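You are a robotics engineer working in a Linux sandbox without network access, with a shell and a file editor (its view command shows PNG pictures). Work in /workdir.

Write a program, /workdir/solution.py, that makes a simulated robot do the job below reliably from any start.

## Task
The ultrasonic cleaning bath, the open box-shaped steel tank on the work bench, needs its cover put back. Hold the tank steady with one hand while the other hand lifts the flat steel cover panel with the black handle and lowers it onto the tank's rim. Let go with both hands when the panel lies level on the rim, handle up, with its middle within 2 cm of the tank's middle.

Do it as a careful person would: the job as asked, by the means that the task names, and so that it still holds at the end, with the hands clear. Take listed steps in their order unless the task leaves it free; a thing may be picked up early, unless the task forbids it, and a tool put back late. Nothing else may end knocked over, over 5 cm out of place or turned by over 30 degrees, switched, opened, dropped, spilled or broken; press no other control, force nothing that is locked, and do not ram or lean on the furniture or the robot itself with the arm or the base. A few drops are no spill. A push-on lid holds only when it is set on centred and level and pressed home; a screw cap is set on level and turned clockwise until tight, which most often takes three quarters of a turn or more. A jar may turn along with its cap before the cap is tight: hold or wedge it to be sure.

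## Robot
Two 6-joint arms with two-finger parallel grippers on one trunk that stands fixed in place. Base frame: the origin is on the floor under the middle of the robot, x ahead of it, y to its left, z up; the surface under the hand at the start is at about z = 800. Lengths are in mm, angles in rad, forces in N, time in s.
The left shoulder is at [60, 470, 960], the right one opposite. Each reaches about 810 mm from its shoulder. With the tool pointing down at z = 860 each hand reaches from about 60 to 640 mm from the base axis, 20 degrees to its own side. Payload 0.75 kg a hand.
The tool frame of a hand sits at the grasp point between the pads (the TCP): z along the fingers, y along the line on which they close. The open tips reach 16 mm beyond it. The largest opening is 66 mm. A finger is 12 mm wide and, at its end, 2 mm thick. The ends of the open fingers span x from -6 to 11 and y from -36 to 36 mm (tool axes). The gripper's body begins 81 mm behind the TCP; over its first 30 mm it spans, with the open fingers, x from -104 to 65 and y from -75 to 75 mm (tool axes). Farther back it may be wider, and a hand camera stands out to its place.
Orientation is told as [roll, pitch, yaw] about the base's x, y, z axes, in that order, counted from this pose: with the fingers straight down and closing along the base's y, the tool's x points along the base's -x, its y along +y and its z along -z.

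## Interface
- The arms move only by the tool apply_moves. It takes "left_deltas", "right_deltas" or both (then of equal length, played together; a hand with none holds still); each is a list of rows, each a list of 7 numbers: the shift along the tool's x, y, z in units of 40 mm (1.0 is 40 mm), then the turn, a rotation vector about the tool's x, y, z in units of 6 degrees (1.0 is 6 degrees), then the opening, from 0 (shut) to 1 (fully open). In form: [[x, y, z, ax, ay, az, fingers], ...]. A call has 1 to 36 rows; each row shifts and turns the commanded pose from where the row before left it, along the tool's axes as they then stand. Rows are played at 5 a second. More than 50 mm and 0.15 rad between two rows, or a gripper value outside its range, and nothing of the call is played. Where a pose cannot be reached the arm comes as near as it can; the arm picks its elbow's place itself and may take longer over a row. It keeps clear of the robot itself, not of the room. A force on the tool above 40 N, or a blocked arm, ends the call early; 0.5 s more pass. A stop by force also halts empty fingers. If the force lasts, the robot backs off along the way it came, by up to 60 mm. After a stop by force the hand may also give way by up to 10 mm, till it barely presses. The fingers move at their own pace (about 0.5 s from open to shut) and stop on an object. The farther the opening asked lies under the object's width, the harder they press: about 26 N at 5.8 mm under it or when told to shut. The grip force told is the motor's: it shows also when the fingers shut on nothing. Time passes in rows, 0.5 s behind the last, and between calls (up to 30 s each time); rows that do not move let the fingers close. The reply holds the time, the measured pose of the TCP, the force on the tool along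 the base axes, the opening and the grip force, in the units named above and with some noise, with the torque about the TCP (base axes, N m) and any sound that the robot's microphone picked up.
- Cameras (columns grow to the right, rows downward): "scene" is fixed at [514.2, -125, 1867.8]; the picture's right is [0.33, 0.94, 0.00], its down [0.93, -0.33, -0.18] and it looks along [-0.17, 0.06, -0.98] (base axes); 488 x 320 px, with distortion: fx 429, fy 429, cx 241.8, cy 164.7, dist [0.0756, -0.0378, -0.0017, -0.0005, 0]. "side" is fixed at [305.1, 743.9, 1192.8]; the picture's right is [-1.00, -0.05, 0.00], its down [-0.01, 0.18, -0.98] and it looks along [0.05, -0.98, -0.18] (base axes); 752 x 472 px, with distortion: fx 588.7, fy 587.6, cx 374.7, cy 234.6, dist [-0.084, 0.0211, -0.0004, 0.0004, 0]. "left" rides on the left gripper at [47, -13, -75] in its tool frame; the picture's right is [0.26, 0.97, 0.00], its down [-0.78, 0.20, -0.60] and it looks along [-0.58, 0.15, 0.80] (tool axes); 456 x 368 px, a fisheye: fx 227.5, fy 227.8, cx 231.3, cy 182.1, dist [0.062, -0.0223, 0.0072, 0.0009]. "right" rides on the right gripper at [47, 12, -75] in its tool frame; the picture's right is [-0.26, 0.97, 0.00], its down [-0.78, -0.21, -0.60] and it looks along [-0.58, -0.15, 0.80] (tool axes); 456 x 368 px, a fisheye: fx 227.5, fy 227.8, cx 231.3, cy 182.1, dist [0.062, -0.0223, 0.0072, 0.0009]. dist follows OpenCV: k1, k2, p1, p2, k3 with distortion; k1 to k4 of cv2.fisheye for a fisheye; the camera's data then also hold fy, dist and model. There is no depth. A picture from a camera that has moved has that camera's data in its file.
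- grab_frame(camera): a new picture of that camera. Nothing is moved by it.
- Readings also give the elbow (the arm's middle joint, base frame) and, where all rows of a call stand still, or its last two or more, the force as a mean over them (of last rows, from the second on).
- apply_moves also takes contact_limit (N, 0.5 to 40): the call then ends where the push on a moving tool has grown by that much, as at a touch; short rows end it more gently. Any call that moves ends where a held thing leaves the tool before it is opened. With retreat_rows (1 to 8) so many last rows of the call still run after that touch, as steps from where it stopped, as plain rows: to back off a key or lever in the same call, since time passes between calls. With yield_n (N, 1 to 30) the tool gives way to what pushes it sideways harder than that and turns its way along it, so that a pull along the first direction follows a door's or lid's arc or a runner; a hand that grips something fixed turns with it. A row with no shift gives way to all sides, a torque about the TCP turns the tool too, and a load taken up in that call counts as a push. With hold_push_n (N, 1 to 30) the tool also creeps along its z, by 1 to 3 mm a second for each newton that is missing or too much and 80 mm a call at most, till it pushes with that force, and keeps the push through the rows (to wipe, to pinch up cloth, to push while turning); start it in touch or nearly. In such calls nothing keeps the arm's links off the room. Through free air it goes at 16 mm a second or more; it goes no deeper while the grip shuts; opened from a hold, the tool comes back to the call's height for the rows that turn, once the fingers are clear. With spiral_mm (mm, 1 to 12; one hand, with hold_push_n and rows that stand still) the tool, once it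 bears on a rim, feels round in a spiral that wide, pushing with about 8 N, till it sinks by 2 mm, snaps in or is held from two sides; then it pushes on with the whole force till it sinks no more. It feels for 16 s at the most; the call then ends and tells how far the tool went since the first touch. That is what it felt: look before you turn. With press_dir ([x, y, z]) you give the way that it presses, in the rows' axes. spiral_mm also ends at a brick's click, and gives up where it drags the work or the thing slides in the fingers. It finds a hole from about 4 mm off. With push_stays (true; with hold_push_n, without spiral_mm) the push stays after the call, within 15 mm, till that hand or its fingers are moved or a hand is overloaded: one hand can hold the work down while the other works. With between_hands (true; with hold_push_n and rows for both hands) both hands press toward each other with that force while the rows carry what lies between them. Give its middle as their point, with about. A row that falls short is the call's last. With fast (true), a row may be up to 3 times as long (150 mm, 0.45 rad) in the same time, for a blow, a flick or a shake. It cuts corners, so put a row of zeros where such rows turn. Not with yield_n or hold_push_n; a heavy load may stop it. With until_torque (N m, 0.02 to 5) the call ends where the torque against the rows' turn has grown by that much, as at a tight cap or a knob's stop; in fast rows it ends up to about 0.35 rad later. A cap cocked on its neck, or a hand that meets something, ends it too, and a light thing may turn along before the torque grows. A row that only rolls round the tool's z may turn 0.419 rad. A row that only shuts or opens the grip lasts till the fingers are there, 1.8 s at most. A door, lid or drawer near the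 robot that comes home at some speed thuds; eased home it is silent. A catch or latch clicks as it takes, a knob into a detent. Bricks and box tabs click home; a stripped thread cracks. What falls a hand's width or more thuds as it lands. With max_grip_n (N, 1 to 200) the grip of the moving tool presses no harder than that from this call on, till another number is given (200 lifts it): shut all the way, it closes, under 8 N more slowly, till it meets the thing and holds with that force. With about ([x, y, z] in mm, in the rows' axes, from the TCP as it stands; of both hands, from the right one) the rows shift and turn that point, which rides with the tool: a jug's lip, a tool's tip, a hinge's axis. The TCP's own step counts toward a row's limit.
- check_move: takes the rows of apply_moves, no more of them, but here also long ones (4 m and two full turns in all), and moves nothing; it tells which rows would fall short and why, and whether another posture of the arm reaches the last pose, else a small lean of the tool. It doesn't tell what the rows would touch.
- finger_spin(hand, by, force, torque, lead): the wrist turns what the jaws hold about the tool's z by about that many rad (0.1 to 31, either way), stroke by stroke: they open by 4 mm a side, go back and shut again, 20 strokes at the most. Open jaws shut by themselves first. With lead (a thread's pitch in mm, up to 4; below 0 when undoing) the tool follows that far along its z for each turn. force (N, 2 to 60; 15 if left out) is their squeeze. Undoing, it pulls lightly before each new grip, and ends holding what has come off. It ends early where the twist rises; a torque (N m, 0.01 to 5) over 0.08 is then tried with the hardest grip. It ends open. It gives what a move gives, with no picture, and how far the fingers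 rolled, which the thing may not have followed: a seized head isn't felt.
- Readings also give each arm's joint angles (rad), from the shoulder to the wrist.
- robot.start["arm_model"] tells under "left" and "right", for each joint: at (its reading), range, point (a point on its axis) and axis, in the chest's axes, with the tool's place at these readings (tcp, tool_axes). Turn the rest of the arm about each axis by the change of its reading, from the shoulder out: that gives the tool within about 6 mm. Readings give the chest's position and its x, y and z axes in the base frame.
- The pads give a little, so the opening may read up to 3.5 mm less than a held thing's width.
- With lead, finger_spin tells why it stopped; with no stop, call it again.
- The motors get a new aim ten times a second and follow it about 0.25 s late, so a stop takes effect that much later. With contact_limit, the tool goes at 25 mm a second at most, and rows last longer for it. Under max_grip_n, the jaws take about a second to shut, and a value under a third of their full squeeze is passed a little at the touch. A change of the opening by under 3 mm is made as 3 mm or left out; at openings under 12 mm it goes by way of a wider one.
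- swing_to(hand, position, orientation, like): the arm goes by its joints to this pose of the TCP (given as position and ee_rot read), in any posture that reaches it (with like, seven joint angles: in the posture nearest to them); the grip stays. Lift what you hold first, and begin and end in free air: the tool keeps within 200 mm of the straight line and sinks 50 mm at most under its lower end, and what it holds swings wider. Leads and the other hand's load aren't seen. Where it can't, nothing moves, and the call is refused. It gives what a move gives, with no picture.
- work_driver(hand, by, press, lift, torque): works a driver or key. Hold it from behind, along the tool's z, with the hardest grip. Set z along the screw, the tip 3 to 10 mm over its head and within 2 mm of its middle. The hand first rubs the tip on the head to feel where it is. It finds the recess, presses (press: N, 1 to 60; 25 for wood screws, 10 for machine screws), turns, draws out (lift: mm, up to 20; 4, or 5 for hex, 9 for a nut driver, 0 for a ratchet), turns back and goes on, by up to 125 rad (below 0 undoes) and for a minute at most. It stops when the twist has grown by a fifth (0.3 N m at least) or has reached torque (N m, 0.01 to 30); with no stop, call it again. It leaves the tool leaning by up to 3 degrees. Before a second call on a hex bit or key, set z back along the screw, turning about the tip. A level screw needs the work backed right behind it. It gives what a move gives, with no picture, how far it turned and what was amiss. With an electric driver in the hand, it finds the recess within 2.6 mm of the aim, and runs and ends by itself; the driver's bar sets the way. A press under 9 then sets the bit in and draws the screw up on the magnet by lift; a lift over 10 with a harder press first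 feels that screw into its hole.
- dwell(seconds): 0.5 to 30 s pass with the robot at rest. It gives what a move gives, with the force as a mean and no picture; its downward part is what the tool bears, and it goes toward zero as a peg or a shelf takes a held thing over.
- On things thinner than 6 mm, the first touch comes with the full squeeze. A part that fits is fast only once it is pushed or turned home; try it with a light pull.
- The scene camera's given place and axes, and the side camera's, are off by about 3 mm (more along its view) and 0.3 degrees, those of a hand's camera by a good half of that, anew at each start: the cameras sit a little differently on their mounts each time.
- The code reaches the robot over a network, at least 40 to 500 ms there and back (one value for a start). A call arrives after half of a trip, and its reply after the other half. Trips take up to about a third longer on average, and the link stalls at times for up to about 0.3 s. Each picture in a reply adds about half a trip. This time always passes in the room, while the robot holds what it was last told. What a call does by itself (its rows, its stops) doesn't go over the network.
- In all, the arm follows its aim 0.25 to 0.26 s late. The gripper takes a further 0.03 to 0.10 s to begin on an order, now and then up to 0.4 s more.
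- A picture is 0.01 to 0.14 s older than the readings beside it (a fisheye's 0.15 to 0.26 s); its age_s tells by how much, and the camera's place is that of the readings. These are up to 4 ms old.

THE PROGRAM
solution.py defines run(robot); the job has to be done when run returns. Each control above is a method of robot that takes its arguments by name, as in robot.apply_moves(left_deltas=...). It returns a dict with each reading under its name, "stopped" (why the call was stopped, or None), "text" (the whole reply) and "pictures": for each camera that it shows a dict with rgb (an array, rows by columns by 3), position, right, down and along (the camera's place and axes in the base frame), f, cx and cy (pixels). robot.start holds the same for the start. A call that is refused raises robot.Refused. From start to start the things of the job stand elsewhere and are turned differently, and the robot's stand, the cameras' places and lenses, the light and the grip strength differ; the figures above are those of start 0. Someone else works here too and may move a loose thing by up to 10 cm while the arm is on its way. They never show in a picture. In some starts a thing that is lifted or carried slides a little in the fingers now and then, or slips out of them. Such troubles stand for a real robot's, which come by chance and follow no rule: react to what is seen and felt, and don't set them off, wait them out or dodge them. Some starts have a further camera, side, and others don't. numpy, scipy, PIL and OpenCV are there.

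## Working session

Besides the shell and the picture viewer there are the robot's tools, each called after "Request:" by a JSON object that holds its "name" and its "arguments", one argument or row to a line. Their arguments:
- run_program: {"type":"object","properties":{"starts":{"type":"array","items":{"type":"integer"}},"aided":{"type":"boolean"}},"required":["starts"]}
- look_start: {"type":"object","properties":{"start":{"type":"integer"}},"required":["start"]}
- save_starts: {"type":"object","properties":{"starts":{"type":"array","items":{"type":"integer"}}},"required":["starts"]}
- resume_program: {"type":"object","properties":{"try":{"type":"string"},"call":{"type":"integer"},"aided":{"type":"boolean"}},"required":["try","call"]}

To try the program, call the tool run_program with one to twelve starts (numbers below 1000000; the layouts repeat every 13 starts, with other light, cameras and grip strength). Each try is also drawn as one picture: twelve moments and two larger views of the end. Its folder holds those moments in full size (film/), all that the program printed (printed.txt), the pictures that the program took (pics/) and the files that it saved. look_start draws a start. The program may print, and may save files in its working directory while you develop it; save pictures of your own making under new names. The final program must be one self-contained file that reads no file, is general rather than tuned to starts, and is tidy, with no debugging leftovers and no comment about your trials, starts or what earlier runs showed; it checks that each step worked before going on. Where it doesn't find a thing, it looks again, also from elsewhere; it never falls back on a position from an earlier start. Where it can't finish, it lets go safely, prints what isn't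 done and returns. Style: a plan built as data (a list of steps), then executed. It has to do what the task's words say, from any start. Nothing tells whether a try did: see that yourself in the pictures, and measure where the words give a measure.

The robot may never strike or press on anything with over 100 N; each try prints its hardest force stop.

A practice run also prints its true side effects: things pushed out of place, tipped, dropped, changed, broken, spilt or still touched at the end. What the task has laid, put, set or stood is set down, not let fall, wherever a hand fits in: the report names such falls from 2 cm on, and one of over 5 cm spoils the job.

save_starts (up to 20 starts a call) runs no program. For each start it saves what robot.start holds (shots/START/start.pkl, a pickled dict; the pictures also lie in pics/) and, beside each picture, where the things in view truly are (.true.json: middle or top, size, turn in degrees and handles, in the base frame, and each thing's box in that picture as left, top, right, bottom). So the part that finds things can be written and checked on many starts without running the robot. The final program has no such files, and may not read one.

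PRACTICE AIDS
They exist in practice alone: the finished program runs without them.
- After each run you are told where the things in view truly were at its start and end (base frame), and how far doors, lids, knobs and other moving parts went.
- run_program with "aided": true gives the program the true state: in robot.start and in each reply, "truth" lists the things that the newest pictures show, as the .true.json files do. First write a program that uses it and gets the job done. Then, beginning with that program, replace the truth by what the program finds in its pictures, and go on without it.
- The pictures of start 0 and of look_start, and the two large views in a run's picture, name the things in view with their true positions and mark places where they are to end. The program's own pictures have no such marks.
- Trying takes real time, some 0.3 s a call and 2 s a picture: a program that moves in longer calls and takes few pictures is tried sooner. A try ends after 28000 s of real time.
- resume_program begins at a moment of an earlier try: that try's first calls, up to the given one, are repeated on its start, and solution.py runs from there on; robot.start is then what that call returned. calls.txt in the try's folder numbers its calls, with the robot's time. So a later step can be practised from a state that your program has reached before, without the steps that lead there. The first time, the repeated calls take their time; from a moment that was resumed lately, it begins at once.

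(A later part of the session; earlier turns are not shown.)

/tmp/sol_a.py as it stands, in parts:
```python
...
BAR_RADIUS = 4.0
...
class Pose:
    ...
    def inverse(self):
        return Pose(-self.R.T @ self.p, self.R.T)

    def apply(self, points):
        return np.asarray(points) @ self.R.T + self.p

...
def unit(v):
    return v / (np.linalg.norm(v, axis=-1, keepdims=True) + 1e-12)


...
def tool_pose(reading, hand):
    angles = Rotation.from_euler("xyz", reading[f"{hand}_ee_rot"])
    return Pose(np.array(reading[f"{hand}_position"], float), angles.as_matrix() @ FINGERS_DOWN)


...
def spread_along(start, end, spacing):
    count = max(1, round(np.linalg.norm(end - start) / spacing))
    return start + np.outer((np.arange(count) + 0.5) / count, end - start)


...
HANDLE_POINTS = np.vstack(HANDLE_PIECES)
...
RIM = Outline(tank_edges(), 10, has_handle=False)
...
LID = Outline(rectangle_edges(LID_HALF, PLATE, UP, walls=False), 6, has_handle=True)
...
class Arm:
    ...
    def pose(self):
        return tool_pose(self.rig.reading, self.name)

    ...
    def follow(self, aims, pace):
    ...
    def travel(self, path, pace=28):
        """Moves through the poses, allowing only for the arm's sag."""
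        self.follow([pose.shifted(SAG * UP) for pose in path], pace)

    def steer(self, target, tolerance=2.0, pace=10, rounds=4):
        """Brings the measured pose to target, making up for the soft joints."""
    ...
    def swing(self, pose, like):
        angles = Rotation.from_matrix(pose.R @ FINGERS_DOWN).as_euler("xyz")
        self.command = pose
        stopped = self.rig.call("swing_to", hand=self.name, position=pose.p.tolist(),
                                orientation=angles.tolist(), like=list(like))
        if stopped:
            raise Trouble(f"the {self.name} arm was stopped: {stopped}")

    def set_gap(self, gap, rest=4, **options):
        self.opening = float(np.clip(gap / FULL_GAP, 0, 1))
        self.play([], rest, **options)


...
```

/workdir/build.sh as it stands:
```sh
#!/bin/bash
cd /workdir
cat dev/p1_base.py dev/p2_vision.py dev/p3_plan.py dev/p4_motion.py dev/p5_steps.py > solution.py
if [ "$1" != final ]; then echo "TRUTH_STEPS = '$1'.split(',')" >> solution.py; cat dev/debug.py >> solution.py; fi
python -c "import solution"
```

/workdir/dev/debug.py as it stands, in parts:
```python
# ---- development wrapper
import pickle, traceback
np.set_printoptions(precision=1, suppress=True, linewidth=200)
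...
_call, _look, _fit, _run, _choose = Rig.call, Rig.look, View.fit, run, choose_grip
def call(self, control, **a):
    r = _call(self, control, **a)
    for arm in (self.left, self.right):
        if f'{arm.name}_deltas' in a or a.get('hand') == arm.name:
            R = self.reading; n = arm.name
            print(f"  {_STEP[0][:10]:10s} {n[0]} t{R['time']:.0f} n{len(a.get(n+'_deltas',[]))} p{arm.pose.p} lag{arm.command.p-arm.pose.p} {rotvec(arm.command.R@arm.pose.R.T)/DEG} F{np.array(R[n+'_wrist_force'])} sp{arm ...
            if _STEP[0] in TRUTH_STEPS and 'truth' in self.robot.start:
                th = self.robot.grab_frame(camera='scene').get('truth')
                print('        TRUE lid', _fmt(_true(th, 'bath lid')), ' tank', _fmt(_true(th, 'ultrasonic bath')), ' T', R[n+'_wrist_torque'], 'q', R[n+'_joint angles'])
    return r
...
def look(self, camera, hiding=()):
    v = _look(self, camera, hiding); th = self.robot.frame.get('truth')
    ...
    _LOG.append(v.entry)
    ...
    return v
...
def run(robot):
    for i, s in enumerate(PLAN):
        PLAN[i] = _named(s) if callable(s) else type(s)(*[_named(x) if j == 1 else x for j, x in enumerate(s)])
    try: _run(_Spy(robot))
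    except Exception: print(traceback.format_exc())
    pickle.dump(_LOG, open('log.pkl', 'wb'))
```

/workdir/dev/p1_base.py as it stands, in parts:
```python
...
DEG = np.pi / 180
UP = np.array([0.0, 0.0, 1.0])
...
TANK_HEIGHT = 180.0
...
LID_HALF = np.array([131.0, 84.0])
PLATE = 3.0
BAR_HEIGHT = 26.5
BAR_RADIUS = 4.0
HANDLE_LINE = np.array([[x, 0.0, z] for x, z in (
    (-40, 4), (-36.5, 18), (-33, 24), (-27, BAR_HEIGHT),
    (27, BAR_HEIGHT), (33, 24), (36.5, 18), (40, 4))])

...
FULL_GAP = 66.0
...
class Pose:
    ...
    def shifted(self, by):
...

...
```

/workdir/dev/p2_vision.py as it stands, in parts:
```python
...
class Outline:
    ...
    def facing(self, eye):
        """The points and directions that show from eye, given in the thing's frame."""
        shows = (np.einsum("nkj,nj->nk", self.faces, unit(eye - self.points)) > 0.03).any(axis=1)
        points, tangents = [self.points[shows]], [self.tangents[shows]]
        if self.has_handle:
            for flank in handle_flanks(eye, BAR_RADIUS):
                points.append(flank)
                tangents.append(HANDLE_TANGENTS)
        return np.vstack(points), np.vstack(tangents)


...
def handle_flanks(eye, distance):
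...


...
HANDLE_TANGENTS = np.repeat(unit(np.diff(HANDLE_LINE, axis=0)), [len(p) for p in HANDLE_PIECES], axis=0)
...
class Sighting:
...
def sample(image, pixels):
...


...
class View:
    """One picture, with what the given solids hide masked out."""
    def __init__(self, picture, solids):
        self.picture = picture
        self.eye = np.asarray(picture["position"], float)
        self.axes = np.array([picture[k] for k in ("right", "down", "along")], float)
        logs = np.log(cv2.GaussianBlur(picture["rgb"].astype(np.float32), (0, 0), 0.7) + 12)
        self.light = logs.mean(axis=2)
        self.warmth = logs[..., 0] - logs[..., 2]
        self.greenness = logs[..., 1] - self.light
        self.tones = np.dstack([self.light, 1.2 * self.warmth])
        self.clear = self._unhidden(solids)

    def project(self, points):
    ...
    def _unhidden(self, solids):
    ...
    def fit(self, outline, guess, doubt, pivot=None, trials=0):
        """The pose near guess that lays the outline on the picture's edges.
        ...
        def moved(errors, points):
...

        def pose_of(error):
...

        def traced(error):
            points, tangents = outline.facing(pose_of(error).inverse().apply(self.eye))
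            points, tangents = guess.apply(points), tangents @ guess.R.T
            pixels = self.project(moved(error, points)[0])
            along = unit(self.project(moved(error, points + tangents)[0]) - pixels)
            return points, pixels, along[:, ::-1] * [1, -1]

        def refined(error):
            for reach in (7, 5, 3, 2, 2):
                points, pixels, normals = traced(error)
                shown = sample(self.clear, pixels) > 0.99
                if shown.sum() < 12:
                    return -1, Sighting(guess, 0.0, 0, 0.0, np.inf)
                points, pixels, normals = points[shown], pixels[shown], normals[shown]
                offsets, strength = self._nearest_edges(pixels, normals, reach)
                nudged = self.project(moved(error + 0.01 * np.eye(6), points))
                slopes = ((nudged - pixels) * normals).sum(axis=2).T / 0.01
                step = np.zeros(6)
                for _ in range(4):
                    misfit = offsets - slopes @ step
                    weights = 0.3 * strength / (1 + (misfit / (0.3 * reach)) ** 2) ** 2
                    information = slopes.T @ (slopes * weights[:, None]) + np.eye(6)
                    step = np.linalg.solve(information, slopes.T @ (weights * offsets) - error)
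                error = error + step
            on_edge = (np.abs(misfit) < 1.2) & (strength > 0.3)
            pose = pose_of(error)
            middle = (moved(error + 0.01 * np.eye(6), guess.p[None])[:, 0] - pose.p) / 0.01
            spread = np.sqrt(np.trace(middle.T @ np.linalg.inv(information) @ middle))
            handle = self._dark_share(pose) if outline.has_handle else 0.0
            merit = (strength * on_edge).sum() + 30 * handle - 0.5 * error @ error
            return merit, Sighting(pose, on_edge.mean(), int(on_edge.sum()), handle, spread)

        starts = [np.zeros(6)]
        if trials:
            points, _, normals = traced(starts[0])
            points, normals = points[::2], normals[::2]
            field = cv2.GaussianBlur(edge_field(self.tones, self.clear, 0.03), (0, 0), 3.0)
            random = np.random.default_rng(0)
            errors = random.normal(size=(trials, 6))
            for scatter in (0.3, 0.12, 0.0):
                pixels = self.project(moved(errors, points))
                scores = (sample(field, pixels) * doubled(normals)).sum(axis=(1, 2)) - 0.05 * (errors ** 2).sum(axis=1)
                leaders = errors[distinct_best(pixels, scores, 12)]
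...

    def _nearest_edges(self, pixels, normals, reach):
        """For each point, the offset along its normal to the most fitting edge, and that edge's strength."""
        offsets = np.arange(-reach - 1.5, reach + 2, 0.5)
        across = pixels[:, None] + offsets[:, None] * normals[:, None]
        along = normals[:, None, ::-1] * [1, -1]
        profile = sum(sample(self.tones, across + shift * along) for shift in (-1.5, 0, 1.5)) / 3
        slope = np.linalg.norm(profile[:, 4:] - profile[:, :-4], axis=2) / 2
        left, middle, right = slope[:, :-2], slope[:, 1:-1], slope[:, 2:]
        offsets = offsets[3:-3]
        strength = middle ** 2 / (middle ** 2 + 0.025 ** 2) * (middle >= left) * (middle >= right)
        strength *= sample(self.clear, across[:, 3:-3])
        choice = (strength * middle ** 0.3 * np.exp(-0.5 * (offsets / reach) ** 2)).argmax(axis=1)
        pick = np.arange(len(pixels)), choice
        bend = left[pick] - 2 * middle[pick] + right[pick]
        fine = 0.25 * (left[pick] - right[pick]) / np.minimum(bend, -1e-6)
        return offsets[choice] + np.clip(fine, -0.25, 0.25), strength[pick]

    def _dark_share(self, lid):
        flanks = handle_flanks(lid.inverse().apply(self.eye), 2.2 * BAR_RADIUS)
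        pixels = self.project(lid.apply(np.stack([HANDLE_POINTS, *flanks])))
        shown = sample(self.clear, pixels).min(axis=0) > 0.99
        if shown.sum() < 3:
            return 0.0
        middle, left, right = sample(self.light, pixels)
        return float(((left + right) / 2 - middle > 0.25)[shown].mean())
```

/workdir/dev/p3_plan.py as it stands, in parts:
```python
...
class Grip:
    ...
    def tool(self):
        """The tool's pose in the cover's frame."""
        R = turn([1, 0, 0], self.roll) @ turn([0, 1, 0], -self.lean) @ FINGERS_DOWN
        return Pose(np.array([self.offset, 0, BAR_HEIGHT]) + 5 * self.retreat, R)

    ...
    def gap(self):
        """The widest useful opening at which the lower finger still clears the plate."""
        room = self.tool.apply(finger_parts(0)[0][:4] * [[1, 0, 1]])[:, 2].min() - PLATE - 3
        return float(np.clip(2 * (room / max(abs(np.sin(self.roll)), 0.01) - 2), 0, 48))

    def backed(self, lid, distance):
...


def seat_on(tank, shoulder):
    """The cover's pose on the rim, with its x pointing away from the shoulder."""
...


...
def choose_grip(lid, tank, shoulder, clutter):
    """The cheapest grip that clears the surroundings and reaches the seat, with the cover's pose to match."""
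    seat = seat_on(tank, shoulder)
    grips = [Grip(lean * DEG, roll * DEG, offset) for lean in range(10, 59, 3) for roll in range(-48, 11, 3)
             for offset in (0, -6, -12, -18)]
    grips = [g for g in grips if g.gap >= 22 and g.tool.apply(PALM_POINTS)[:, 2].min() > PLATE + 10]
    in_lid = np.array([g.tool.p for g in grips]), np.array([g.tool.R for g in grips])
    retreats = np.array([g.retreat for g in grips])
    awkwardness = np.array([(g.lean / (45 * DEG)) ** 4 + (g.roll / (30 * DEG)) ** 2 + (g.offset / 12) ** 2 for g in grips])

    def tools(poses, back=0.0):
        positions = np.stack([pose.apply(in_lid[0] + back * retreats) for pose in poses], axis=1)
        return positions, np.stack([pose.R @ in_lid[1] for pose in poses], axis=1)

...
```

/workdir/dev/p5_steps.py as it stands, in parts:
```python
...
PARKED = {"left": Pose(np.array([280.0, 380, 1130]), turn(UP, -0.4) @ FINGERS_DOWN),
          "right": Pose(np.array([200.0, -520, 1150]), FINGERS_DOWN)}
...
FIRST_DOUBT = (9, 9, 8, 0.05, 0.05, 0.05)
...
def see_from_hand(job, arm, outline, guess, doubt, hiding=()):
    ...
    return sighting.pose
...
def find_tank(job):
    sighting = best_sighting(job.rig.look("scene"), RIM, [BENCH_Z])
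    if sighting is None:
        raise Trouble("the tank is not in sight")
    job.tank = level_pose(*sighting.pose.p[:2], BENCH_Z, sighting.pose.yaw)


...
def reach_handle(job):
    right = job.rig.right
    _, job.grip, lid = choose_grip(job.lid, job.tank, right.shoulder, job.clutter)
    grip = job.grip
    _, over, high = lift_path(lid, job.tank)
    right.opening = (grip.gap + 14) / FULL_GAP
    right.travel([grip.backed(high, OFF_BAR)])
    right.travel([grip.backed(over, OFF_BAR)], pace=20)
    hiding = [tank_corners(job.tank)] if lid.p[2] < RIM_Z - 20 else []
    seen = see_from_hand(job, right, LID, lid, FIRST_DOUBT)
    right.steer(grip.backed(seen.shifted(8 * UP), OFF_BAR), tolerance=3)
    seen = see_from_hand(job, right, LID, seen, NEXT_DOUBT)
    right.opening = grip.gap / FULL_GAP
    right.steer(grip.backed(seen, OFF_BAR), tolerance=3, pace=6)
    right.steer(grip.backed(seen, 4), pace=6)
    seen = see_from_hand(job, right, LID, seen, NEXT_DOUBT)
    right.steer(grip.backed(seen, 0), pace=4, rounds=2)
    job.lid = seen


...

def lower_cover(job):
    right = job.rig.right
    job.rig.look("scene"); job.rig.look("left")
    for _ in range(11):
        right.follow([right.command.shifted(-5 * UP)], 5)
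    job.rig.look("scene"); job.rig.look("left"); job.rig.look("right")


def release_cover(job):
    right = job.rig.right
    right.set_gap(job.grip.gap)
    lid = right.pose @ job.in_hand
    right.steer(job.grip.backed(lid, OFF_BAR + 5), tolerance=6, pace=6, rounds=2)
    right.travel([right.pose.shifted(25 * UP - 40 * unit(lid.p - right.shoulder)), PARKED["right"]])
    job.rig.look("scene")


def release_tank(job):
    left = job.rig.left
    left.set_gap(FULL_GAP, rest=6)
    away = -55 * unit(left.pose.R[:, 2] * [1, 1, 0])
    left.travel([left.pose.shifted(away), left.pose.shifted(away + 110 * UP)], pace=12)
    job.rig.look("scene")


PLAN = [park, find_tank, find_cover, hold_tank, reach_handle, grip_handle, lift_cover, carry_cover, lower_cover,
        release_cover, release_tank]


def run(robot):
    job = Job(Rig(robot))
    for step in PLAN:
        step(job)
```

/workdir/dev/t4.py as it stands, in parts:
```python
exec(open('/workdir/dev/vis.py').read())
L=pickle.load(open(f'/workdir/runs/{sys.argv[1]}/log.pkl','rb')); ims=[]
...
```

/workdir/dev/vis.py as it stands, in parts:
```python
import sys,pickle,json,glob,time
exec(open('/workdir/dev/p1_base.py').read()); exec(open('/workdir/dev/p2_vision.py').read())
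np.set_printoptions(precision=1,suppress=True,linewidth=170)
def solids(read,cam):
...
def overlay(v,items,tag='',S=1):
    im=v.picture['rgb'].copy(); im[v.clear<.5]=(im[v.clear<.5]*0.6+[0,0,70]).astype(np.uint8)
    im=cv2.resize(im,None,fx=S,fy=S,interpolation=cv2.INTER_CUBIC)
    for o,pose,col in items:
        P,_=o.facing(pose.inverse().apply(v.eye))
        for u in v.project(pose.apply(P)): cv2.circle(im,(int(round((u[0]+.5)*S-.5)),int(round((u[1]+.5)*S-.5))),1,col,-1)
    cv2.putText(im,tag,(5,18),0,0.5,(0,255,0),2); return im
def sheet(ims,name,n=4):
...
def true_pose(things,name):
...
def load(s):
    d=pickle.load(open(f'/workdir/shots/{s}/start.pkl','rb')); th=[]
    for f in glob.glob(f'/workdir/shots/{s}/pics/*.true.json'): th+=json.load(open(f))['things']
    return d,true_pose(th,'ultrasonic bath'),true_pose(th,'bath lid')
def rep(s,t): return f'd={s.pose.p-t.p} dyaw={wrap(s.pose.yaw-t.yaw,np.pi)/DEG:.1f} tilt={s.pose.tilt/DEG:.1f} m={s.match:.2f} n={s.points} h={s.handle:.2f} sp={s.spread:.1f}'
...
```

View /workdir/pics/m.png

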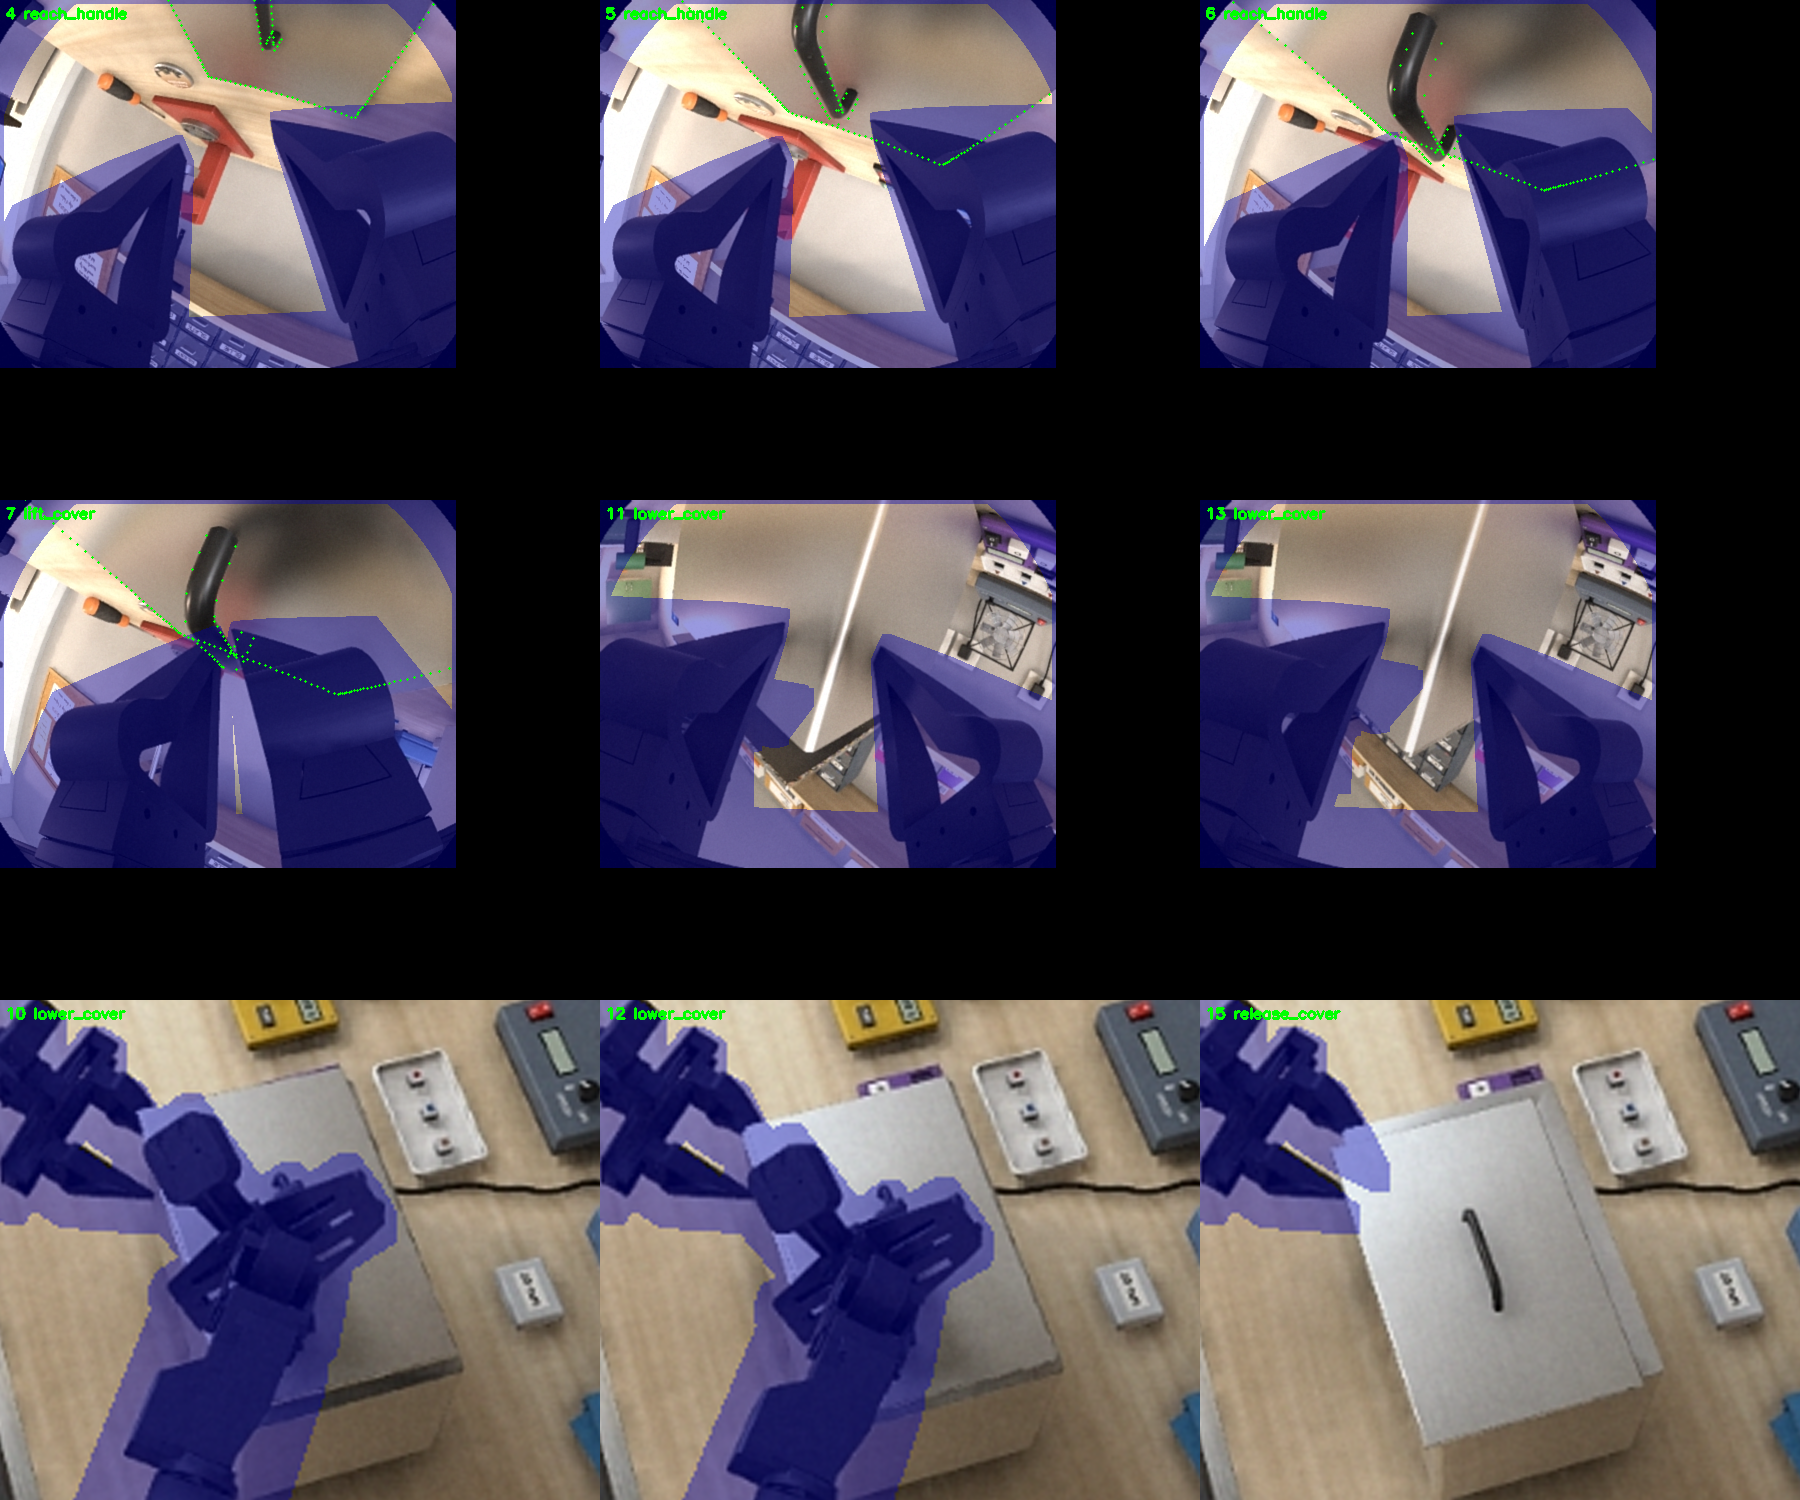

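```bash
cd /workdir; python - <<'E'
s=open('dev/p2_vision.py').read()
s=s.replace('''        """The points and directions that show from eye, given in the thing's frame."""
        shows = (np.einsum("nkj,nj->nk", self.faces, unit(eye - self.points)) > 0.03).any(axis=1)
        points, tangents = [self.points[shows]], [self.tangents[shows]]
        if self.has_handle:
            for flank in handle_flanks(eye, BAR_RADIUS):
                points.append(flank)
                tangents.append(HANDLE_TANGENTS)
        return np.vstack(points), np.vstack(tangents)
''','''        """The points that show from eye, given in the thing's frame, their directions, and which are the handle's."""
        shows = (np.einsum("nkj,nj->nk", self.faces, unit(eye - self.points)) > 0.03).any(axis=1)
        points, tangents = [self.points[shows]], [self.tangents[shows]]
        if self.has_handle:
            points += handle_flanks(eye, BAR_RADIUS)
            tangents += [HANDLE_TANGENTS, -HANDLE_TANGENTS]
        points = np.vstack(points)
        return points, np.vstack(tangents), np.arange(len(points)) >= shows.sum()
''')
s=s.replace('''        self.clear = self._unhidden(solids)
''','''        self.matt = cv2.morphologyEx(self.light, cv2.MORPH_OPEN, np.ones((7 if picture.get("model") == "fisheye" else 1,) * 2))
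        self.clear = self._unhidden(solids)
''')
s=s.replace('''            points, tangents = outline.facing(pose_of(error).inverse().apply(self.eye))
            points, tangents = guess.apply(points), tangents @ guess.R.T
            pixels = self.project(moved(error, points)[0])
            along = unit(self.project(moved(error, points + tangents)[0]) - pixels)
            return points, pixels, along[:, ::-1] * [1, -1]
''','''            points, tangents, on_handle = outline.facing(pose_of(error).inverse().apply(self.eye))
            points, tangents = guess.apply(points), tangents @ guess.R.T
            pixels = self.project(moved(error, points)[0])
            along = unit(self.project(moved(error, points + tangents)[0]) - pixels)
            return points, pixels, along[:, ::-1] * [1, -1], on_handle
''')
s=s.replace('''                points, pixels, normals = traced(error)
                shown = sample(self.clear, pixels) > 0.99
                if shown.sum() < 12:
                    return -1, Sighting(guess, 0.0, 0, 0.0, np.inf)
                points, pixels, normals = points[shown], pixels[shown], normals[shown]
                offsets, strength = self._nearest_edges(pixels, normals, reach)
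                nudged = self.project(moved(error + 0.01 * np.eye(6), points))
                slopes = ((nudged - pixels) * normals).sum(axis=2).T / 0.01
''','''                trace = traced(error)
                shown = sample(self.clear, trace[1]) > 0.99
                if shown.sum() < 12:
                    return -1, Sighting(guess, 0.0, 0, 0.0, np.inf)
                points, pixels, normals, on_handle = (values[shown] for values in trace)
                pixels_per_mm = self.picture["f"] / np.linalg.norm(points - self.eye, axis=1)
                stride = np.clip(0.7 * pixels_per_mm * on_handle, 1, 3)[:, None]
                offsets, strength = self._nearest_edges(pixels, normals * stride, on_handle, reach)
                nudged = self.project(moved(error + 0.01 * np.eye(6), points))
                slopes = ((nudged - pixels) * normals / stride).sum(axis=2).T / 0.01
''')
s=s.replace("weights = 0.3 * strength /","weights = (0.3 + 0.5 * on_handle) * strength /")
s=s.replace("points, _, normals = traced(starts[0])","points, _, normals, _ = traced(starts[0])")
s=s.replace('''    def _nearest_edges(self, pixels, normals, reach):
        """For each point, the offset along its normal to the most fitting edge, and that edge's strength."""
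''','''    def _nearest_edges(self, pixels, normals, on_handle, reach):
        """For each point, the offset along its normal to the most fitting edge, and that edge's strength.

        The handle's edges count only where they lead from dark to light.
        """
''')
s=s.replace('''        left, middle, right = slope[:, :-2]''','''        profile = sample(self.matt, across)
        slope[on_handle] = np.maximum(profile[:, 4:] - profile[:, :-4] - 0.1, 0)[on_handle] / 4
        left, middle, right = slope[:, :-2]''')
s=s.replace("middle, left, right = sample(self.light, pixels)","middle, left, right = sample(self.matt, pixels)")
open('dev/p2_vision.py','w').write(s)
s=open('dev/vis.py').read()
s=s.replace("P,_=o.facing","P,_,_=o.facing")
open('dev/vis.py','w').write(s)
E
cat > dev/t5.py <<'E'
exec(open('/workdir/dev/vis.py').read())
ims=[]
for a in sys.argv[1:]:
  run,idx=a.split(':'); L=pickle.load(open(glob.glob(f'/workdir/runs/{run}*/log.pkl')[0],'rb'))
  for i in map(int,idx.split(',')):
    e=L[i]; v=View(e['pic'],solids(e['read'],e['cam'])+e['hiding']); f=e['fits'][0]; o=globals()[f['outline']]
    t=tool_pose(e['read'],e['cam'] if e['cam']!='scene' else 'right'); t0=time.time()
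    s=v.fit(o,Pose(*f['guess']),f['doubt'],pivot=t.apply([0,0,-100]),trials=4000)
    print(run,i,rep(s,Pose(*f['pose'])),'old m',round(f['match'],2),f'{time.time()-t0:.2f}s')
    ims.append(overlay(v,[(o,s.pose,(0,255,0))],f"{run} {i} {e['tag']}"))
sheet(ims,'/workdir/pics/m.png',min(3,len(ims)))
E
python dev/t5.py 005:4,5,6,7,8,9
```

```text
005 4 d=[-2.2  0.1 -0.7] dyaw=0.0 tilt=1.6 m=0.82 n=64 h=1.00 sp=2.3 old m 0.84 0.17s
005 5 d=[-0.3 -0.1 -0. ] dyaw=-0.1 tilt=0.5 m=0.69 n=57 h=0.83 sp=1.6 old m 0.73 0.10s
005 6 d=[-2.2 -1.8 -1.4] dyaw=-0.1 tilt=0.9 m=0.64 n=52 h=0.62 sp=2.2 old m 0.62 0.10s
005 7 d=[ 0.6 -0.4 -0.1] dyaw=0.1 tilt=0.8 m=0.84 n=36 h=1.00 sp=3.4 old m 0.72 0.14s
005 8 d=[ 0.5 -0.2 -0.1] dyaw=0.1 tilt=1.1 m=0.91 n=39 h=1.00 sp=3.1 old m 0.84 0.13s
005 9 d=[ 0.3  0.8 -0.1] dyaw=0.1 tilt=0.1 m=0.89 n=41 h=1.00 sp=3.3 old m 0.85 0.12s
```

View /workdir/pics/m.png

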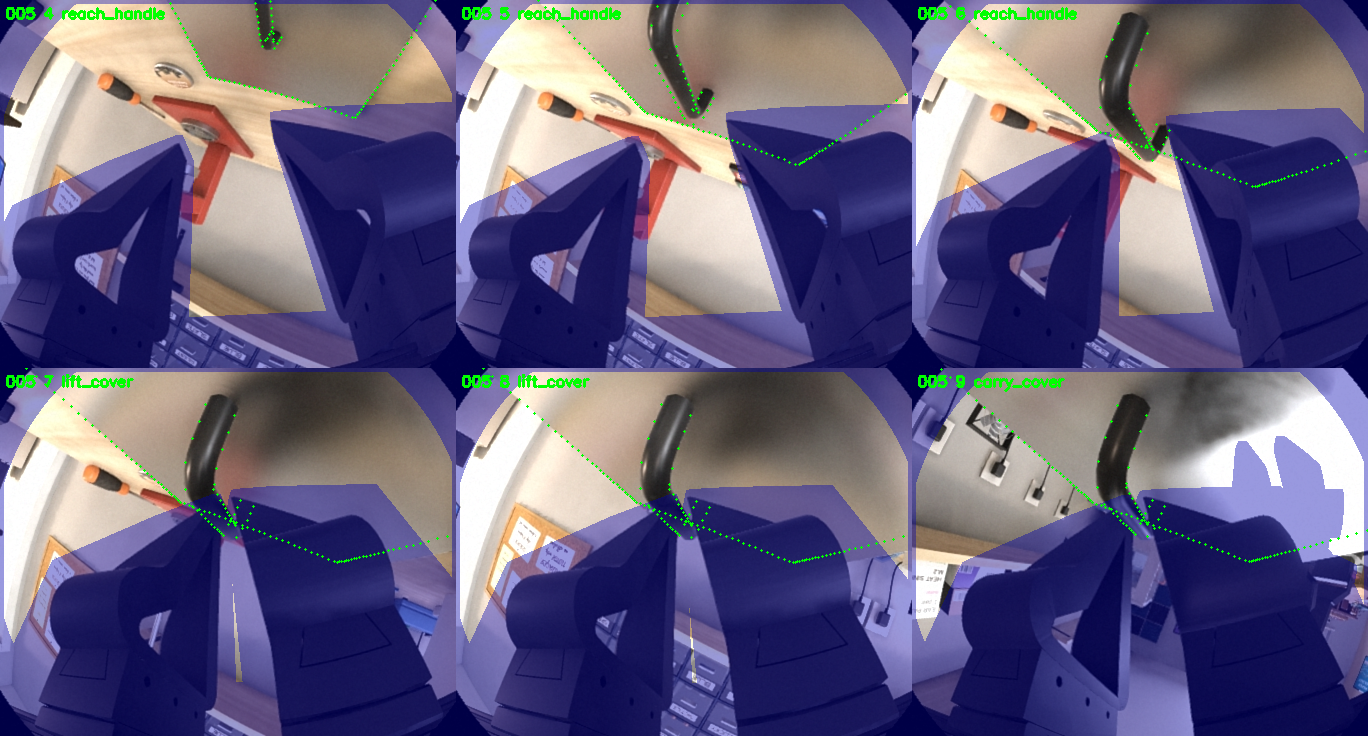

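```bash
cd /workdir; cat > /tmp/z.py <<'E'
exec(open('/workdir/dev/vis.py').read())
L=pickle.load(open('/workdir/runs/005_start4/log.pkl','rb')); ims=[]
for i in (4,5,6):
    e=L[i]; v=View(e['pic'],solids(e['read'],e['cam'])); f=e['fits'][0]
    t=tool_pose(e['read'],'right'); s=v.fit(LID,Pose(*f['guess']),f['doubt'],pivot=t.apply([0,0,-100]),trials=4000)
    v.picture=dict(v.picture,rgb=(255*(v.picture['rgb']/255)**.6).astype(np.uint8))
    im=overlay(v,[(LID,s.pose,(0,255,0))],'',S=3); ims.append(im[:600,450:1000])
sheet(ims,'/workdir/pics/m.png',3)
E
python /tmp/z.py
```

```text
(no output)
```

View /workdir/pics/m.png

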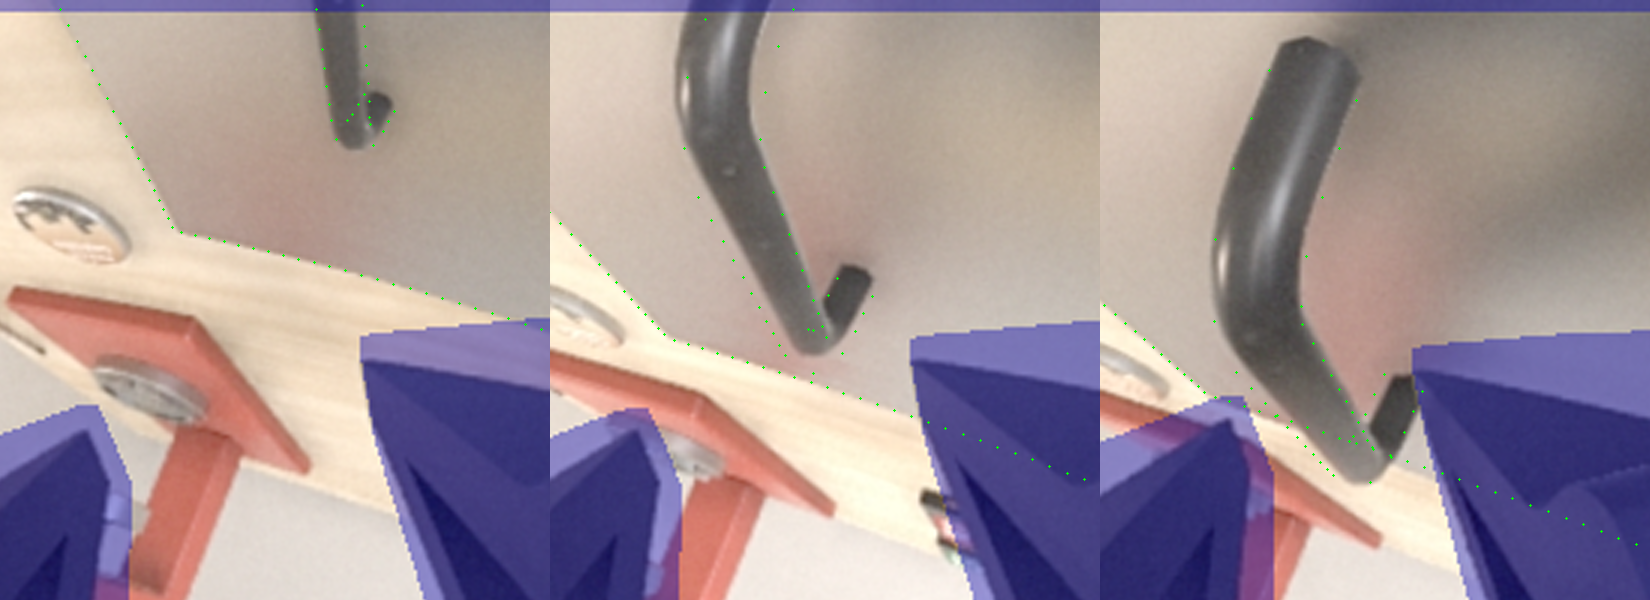

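```bash
cd /workdir; cat > /tmp/c.py <<'E'
exec(open('/workdir/dev/vis.py').read())
L=pickle.load(open('/workdir/runs/005_start4/log.pkl','rb'))
data=[]
for i in (4,5,6,7,9):
    e=L[i]; data.append((View(e['pic'],solids(e['read'],e['cam'])),Pose(*e['fits'][0]['pose']),tool_pose(e['read'],'right')))
L=pickle.load(open('/workdir/runs/003_start1/log.pkl','rb'))
for e in L:
    if e['cam']=='right':
        tp=true_pose(e['truth'],'bath lid')
        if tp is None: continue
        v=View(e['pic'],solids(e['read'],'right')); t=tool_pose(e['read'],'right')
        s=v.fit(LID,tp,[8,8,7,.05,.05,.05],pivot=t.apply([0,0,-100]),trials=4000); print(e['tag'],rep(s,tp))
        if s.match>.6: data.append((v,s.pose,t))
def setm(r,h,foot,knee,k2):
    global BAR_RADIUS,HANDLE_POINTS,HANDLE_TANGENTS
    BAR_RADIUS=r; half=[(foot,4),(knee+(foot-knee)*.3+0,h-8.5),(knee-2.3,h-2.5),(k2,h)]
    line=np.array([[-x,0,z] for x,z in half]+[[x,0,z] for x,z in half[::-1]],float)
    P=[spread_along(a,b,5) for a,b in zip(line,line[1:])]; HANDLE_POINTS=np.vstack(P)
    HANDLE_TANGENTS=np.repeat(unit(np.diff(line,axis=0)),[len(p) for p in P],axis=0); return half
def score(x):
    setm(*x); return np.mean([v.fit(LID,p,[3,3,3,.02,.02,.02],pivot=t.apply([0,0,-100])).match for v,p,t in data])
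x=np.array([4,26.5,40,35,27.]); print(score(x))
for it in range(3):
    for j,st in enumerate([.25,.5,1,1,1.5]):
        c=[(score(x+np.eye(5)[j]*st*k),-abs(k),k) for k in range(-3,4)]
        x[j]+=st*max(c)[2]; print(j,np.round([a[0]*100 for a in c],1),x.tolist()) if it==2 else 0
print(setm(*x))
E
python /tmp/c.py
```

```text
high d=[19.2  8.6  6.8] dyaw=0.1 tilt=2.9 m=0.95 n=144 h=1.00 sp=1.6
mid d=[ 5.4  1.4 -5.4] dyaw=1.0 tilt=1.5 m=0.84 n=107 h=0.95 sp=1.7
low d=[ 3.   2.1 -3. ] dyaw=1.1 tilt=2.1 m=0.75 n=80 h=0.95 sp=1.3
astride d=[-0.9  0.6 -3.8] dyaw=1.7 tilt=2.3 m=0.75 n=71 h=1.00 sp=1.2
shut d=[ 4.2  0.6 -2.9] dyaw=0.9 tilt=1.4 m=0.72 n=29 h=1.00 sp=2.5
lifted d=[ 3.3  0.5 -2.1] dyaw=1.2 tilt=0.6 m=0.70 n=28 h=1.00 sp=3.0
raised d=[4.1 3.1 8.8] dyaw=0.4 tilt=2.7 m=0.75 n=30 h=0.50 sp=2.9
hover d=[ 5.9  4.1 -0.1] dyaw=0.4 tilt=2.2 m=0.80 n=32 h=0.88 sp=1.4
landed d=[ 1.7  1.8 -0.4] dyaw=0.4 tilt=1.2 m=0.63 n=26 h=0.88 sp=1.6
above d=[17.1 -2.1  3.1] dyaw=0.8 tilt=3.7 m=0.67 n=80 h=1.00 sp=2.3
0.7620554273184685
0 [74.4 78.  82.  82.3 80.8 79.2 76.2] [3.25, 24.0, 41.0, 35.0, 27.0]
1 [80.6 81.3 81.9 82.3 81.6 81.9 80.9] [3.25, 24.0, 41.0, 35.0, 27.0]
2 [80.9 81.3 80.9 82.3 81.4 80.4 78.9] [3.25, 24.0, 41.0, 35.0, 27.0]
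3 [77.3 79.  81.1 82.3 81.9 80.6 81.9] [3.25, 24.0, 41.0, 35.0, 27.0]
4 [80.9 80.8 81.6 82.3 81.6 80.2 81. ] [3.25, 24.0, 41.0, 35.0, 27.0]
[(np.float64(41.0), 4), (np.float64(36.8), np.float64(15.5)), (np.float64(32.7), np.float64(21.5)), (np.float64(27.0), np.float64(24.0))]
```

```bash
cd /workdir; python - <<'E'
s=open('dev/p1_base.py').read()
s=s.replace("PLATE = 3.0","PLATE = 5.0").replace("BAR_RADIUS = 4.0","BAR_RADIUS = 3.4")
s=s.replace('''    (-40, 4), (-36.5, 18), (-33, 24), (-27, BAR_HEIGHT),
    (27, BAR_HEIGHT), (33, 24), (36.5, 18), (40, 4))])''','''    (-41, 6), (-37, 18), (-33, 24), (-27, BAR_HEIGHT),
    (27, BAR_HEIGHT), (33, 24), (37, 18), (41, 6))])''')
open('dev/p1_base.py','w').write(s)
s=open('dev/p3_plan.py').read()
s=s.replace("+ 5 * self.retreat, R)","+ 6 * self.retreat, R)").replace("- PLATE - 3\n","- PLATE - 2.5\n").replace("> PLATE + 10","> PLATE + 9")
open('dev/p3_plan.py','w').write(s)

s=open('dev/p5_steps.py').read()
a=s.index("def lower_cover"); b=s.index("def release_tank")
s=s[:a]+'''def lower_cover(job):
    right = job.rig.right
    right.follow([right.command.shifted(-15 * UP)], 5)
    heights = []
    while len(heights) < 3 or heights[-3] - heights[-1] > 3:
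        heights.append(right.pose.p[2])
        if len(heights) >= 3 and heights[-3] - heights[-1] < 3:
            break
        right.follow([right.command.shifted(-5 * UP)], 5)
    job.rig.look("scene")
    lid = right.pose @ job.in_hand
    print("LANDED", lid.p, lid.yaw / DEG, lid.R[:2, 2] / DEG)
    right.follow([right.pose], 5)


def release_cover(job):
    right = job.rig.right
    right.set_gap(job.grip.gap)
    lid = right.pose @ job.in_hand
    start = right.pose
    for back in (8, 16, 28):
        right.steer(start.shifted(back * lid.R @ job.grip.retreat + 2 * UP), tolerance=3.5, pace=5)
        right.opening = (job.grip.gap + back) / FULL_GAP
    right.steer(right.pose.shifted(25 * UP - 40 * unit(lid.p - right.shoulder)), tolerance=8)
    right.travel([right.pose.shifted(40 * UP - 150 * unit(lid.p - right.shoulder))])
    right.swing(PARKED["right"], job.rig.robot.start["right_joint angles"])
    view = job.rig.look("scene")
    s = view.fit(LID, seat_on(job.tank, right.shoulder), (12, 12, 2, .005, .005, .05), trials=2000)
    print("CHECK", s.pose.p - job.tank.p)


def survey(job):
    right = job.rig.right
    _, job.grip, lid = choose_grip(job.lid, job.tank, right.shoulder, job.clutter)
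    seat = seat_on(job.tank, right.shoulder)
    right.opening = 1.0
    right.travel([job.grip.backed(seat.shifted(70 * UP - 150 * unit(seat.p - right.shoulder)), 0)])
    right.travel([job.grip.backed(seat.shifted(45 * UP - 25 * unit(seat.p - right.shoulder)), 0)], pace=15)
    try:
        seen = see_from_hand(job, right, RIM, job.tank, FIRST_DOUBT)
        print("SURVEY", seen.apply([0, 0, TANK_HEIGHT]), seen.yaw / DEG, seen.R[:2, 2] / DEG)
    except Trouble:
        print("SURVEY failed")
    right.travel([job.grip.backed(seat.shifted(70 * UP - 150 * unit(seat.p - right.shoulder)), 0)])


'''+s[b:]
s=s.replace("PLAN = [park, find_tank, find_cover, hold_tank, reach_handle","PLAN = [park, find_tank, hold_tank, find_tank, find_cover, survey, reach_handle")
s=s.replace("    job.lid = seen\n","    print('BIAS', seen.p - job.lid.p)\n    job.lid = seen\n")
s=s.replace("    job.rig.look(\"scene\")\n\n\nPLAN","\n\nPLAN")
open('dev/p5_steps.py','w').write(s)
s=open('dev/debug.py').read()
s=s.replace("""    r = _call(self, control, **a)
""","""    r = _call(self, control, **a)
    for line in self.reading['text'].splitlines():
        if 'out of reach' in line or 'sound' in line or 'heard' in line: print('  !!', line[:200])
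""")
s=s.replace("""    pickle.dump(_LOG""","""    pickle.dump(_LOG""")
s=s.replace("import pickle, traceback","import pickle, traceback, builtins\n_OUT = open('trace.txt', 'w', buffering=1)\ndef print(*a):\n    builtins.print(*a, file=_OUT)\n    if not str(a[0]).startswith((' ', 'STEP')): builtins.print(*a)")
open('dev/debug.py','w').write(s)
E
./build.sh none; rm -f trace.txt; python dev/t3.py $(seq 0 12) | cut -c1-100
```

```text
0 cost 5.6 lean 37 roll -42 off 0 gap 23 yaw 88 palm 13 | hover span 564 bend 0.64 | pick span 192 b
1 cost 2.7 lean 52 roll -21 off -6 gap 37 yaw 7 palm 21 | hover span 566 bend 0.72 | pick span 432 b
2 cost 1.1 lean 40 roll -18 off 0 gap 37 yaw -8 palm 41 | hover span 565 bend 0.92 | pick span 411 b
3 cost 10.8 lean 58 roll -24 off -18 gap 36 yaw -3 palm 10 | hover span 579 bend 0.66 | pick span 46
4 cost 2.3 lean 43 roll -36 off 0 gap 24 yaw -8 palm 17 | hover span 562 bend 0.62 | pick span 428 b
5 cost 1.1 lean 40 roll -18 off 0 gap 37 yaw -5 palm 41 | hover span 565 bend 0.92 | pick span 343 b
6 cost 6.5 lean 37 roll -42 off 0 gap 23 yaw 91 palm 13 | hover span 564 bend 0.64 | pick span 205 b
7 cost 7.6 lean 55 roll -30 off -18 gap 30 yaw -11 palm 12 | hover span 570 bend 0.65 | pick span 44
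8 cost 1.1 lean 40 roll -18 off 0 gap 37 yaw 8 palm 41 | hover span 565 bend 0.92 | pick span 357 be
9 cost 11.1 lean 58 roll -27 off -18 gap 33 yaw 6 palm 10 | hover span 575 bend 0.61 | pick span 463
10 cost 4.9 lean 46 roll -39 off -12 gap 24 yaw 13 palm 9 | hover span 572 bend 0.59 | pick span 394
11 cost 7.7 lean 49 roll -36 off -18 gap 25 yaw 15 palm 11 | hover span 576 bend 0.59 | pick span 45
12 cost 9.0 lean 55 roll -12 off -6 gap 48 yaw -71 palm 17 | hover span 574 bend 0.83 | pick span 43
```

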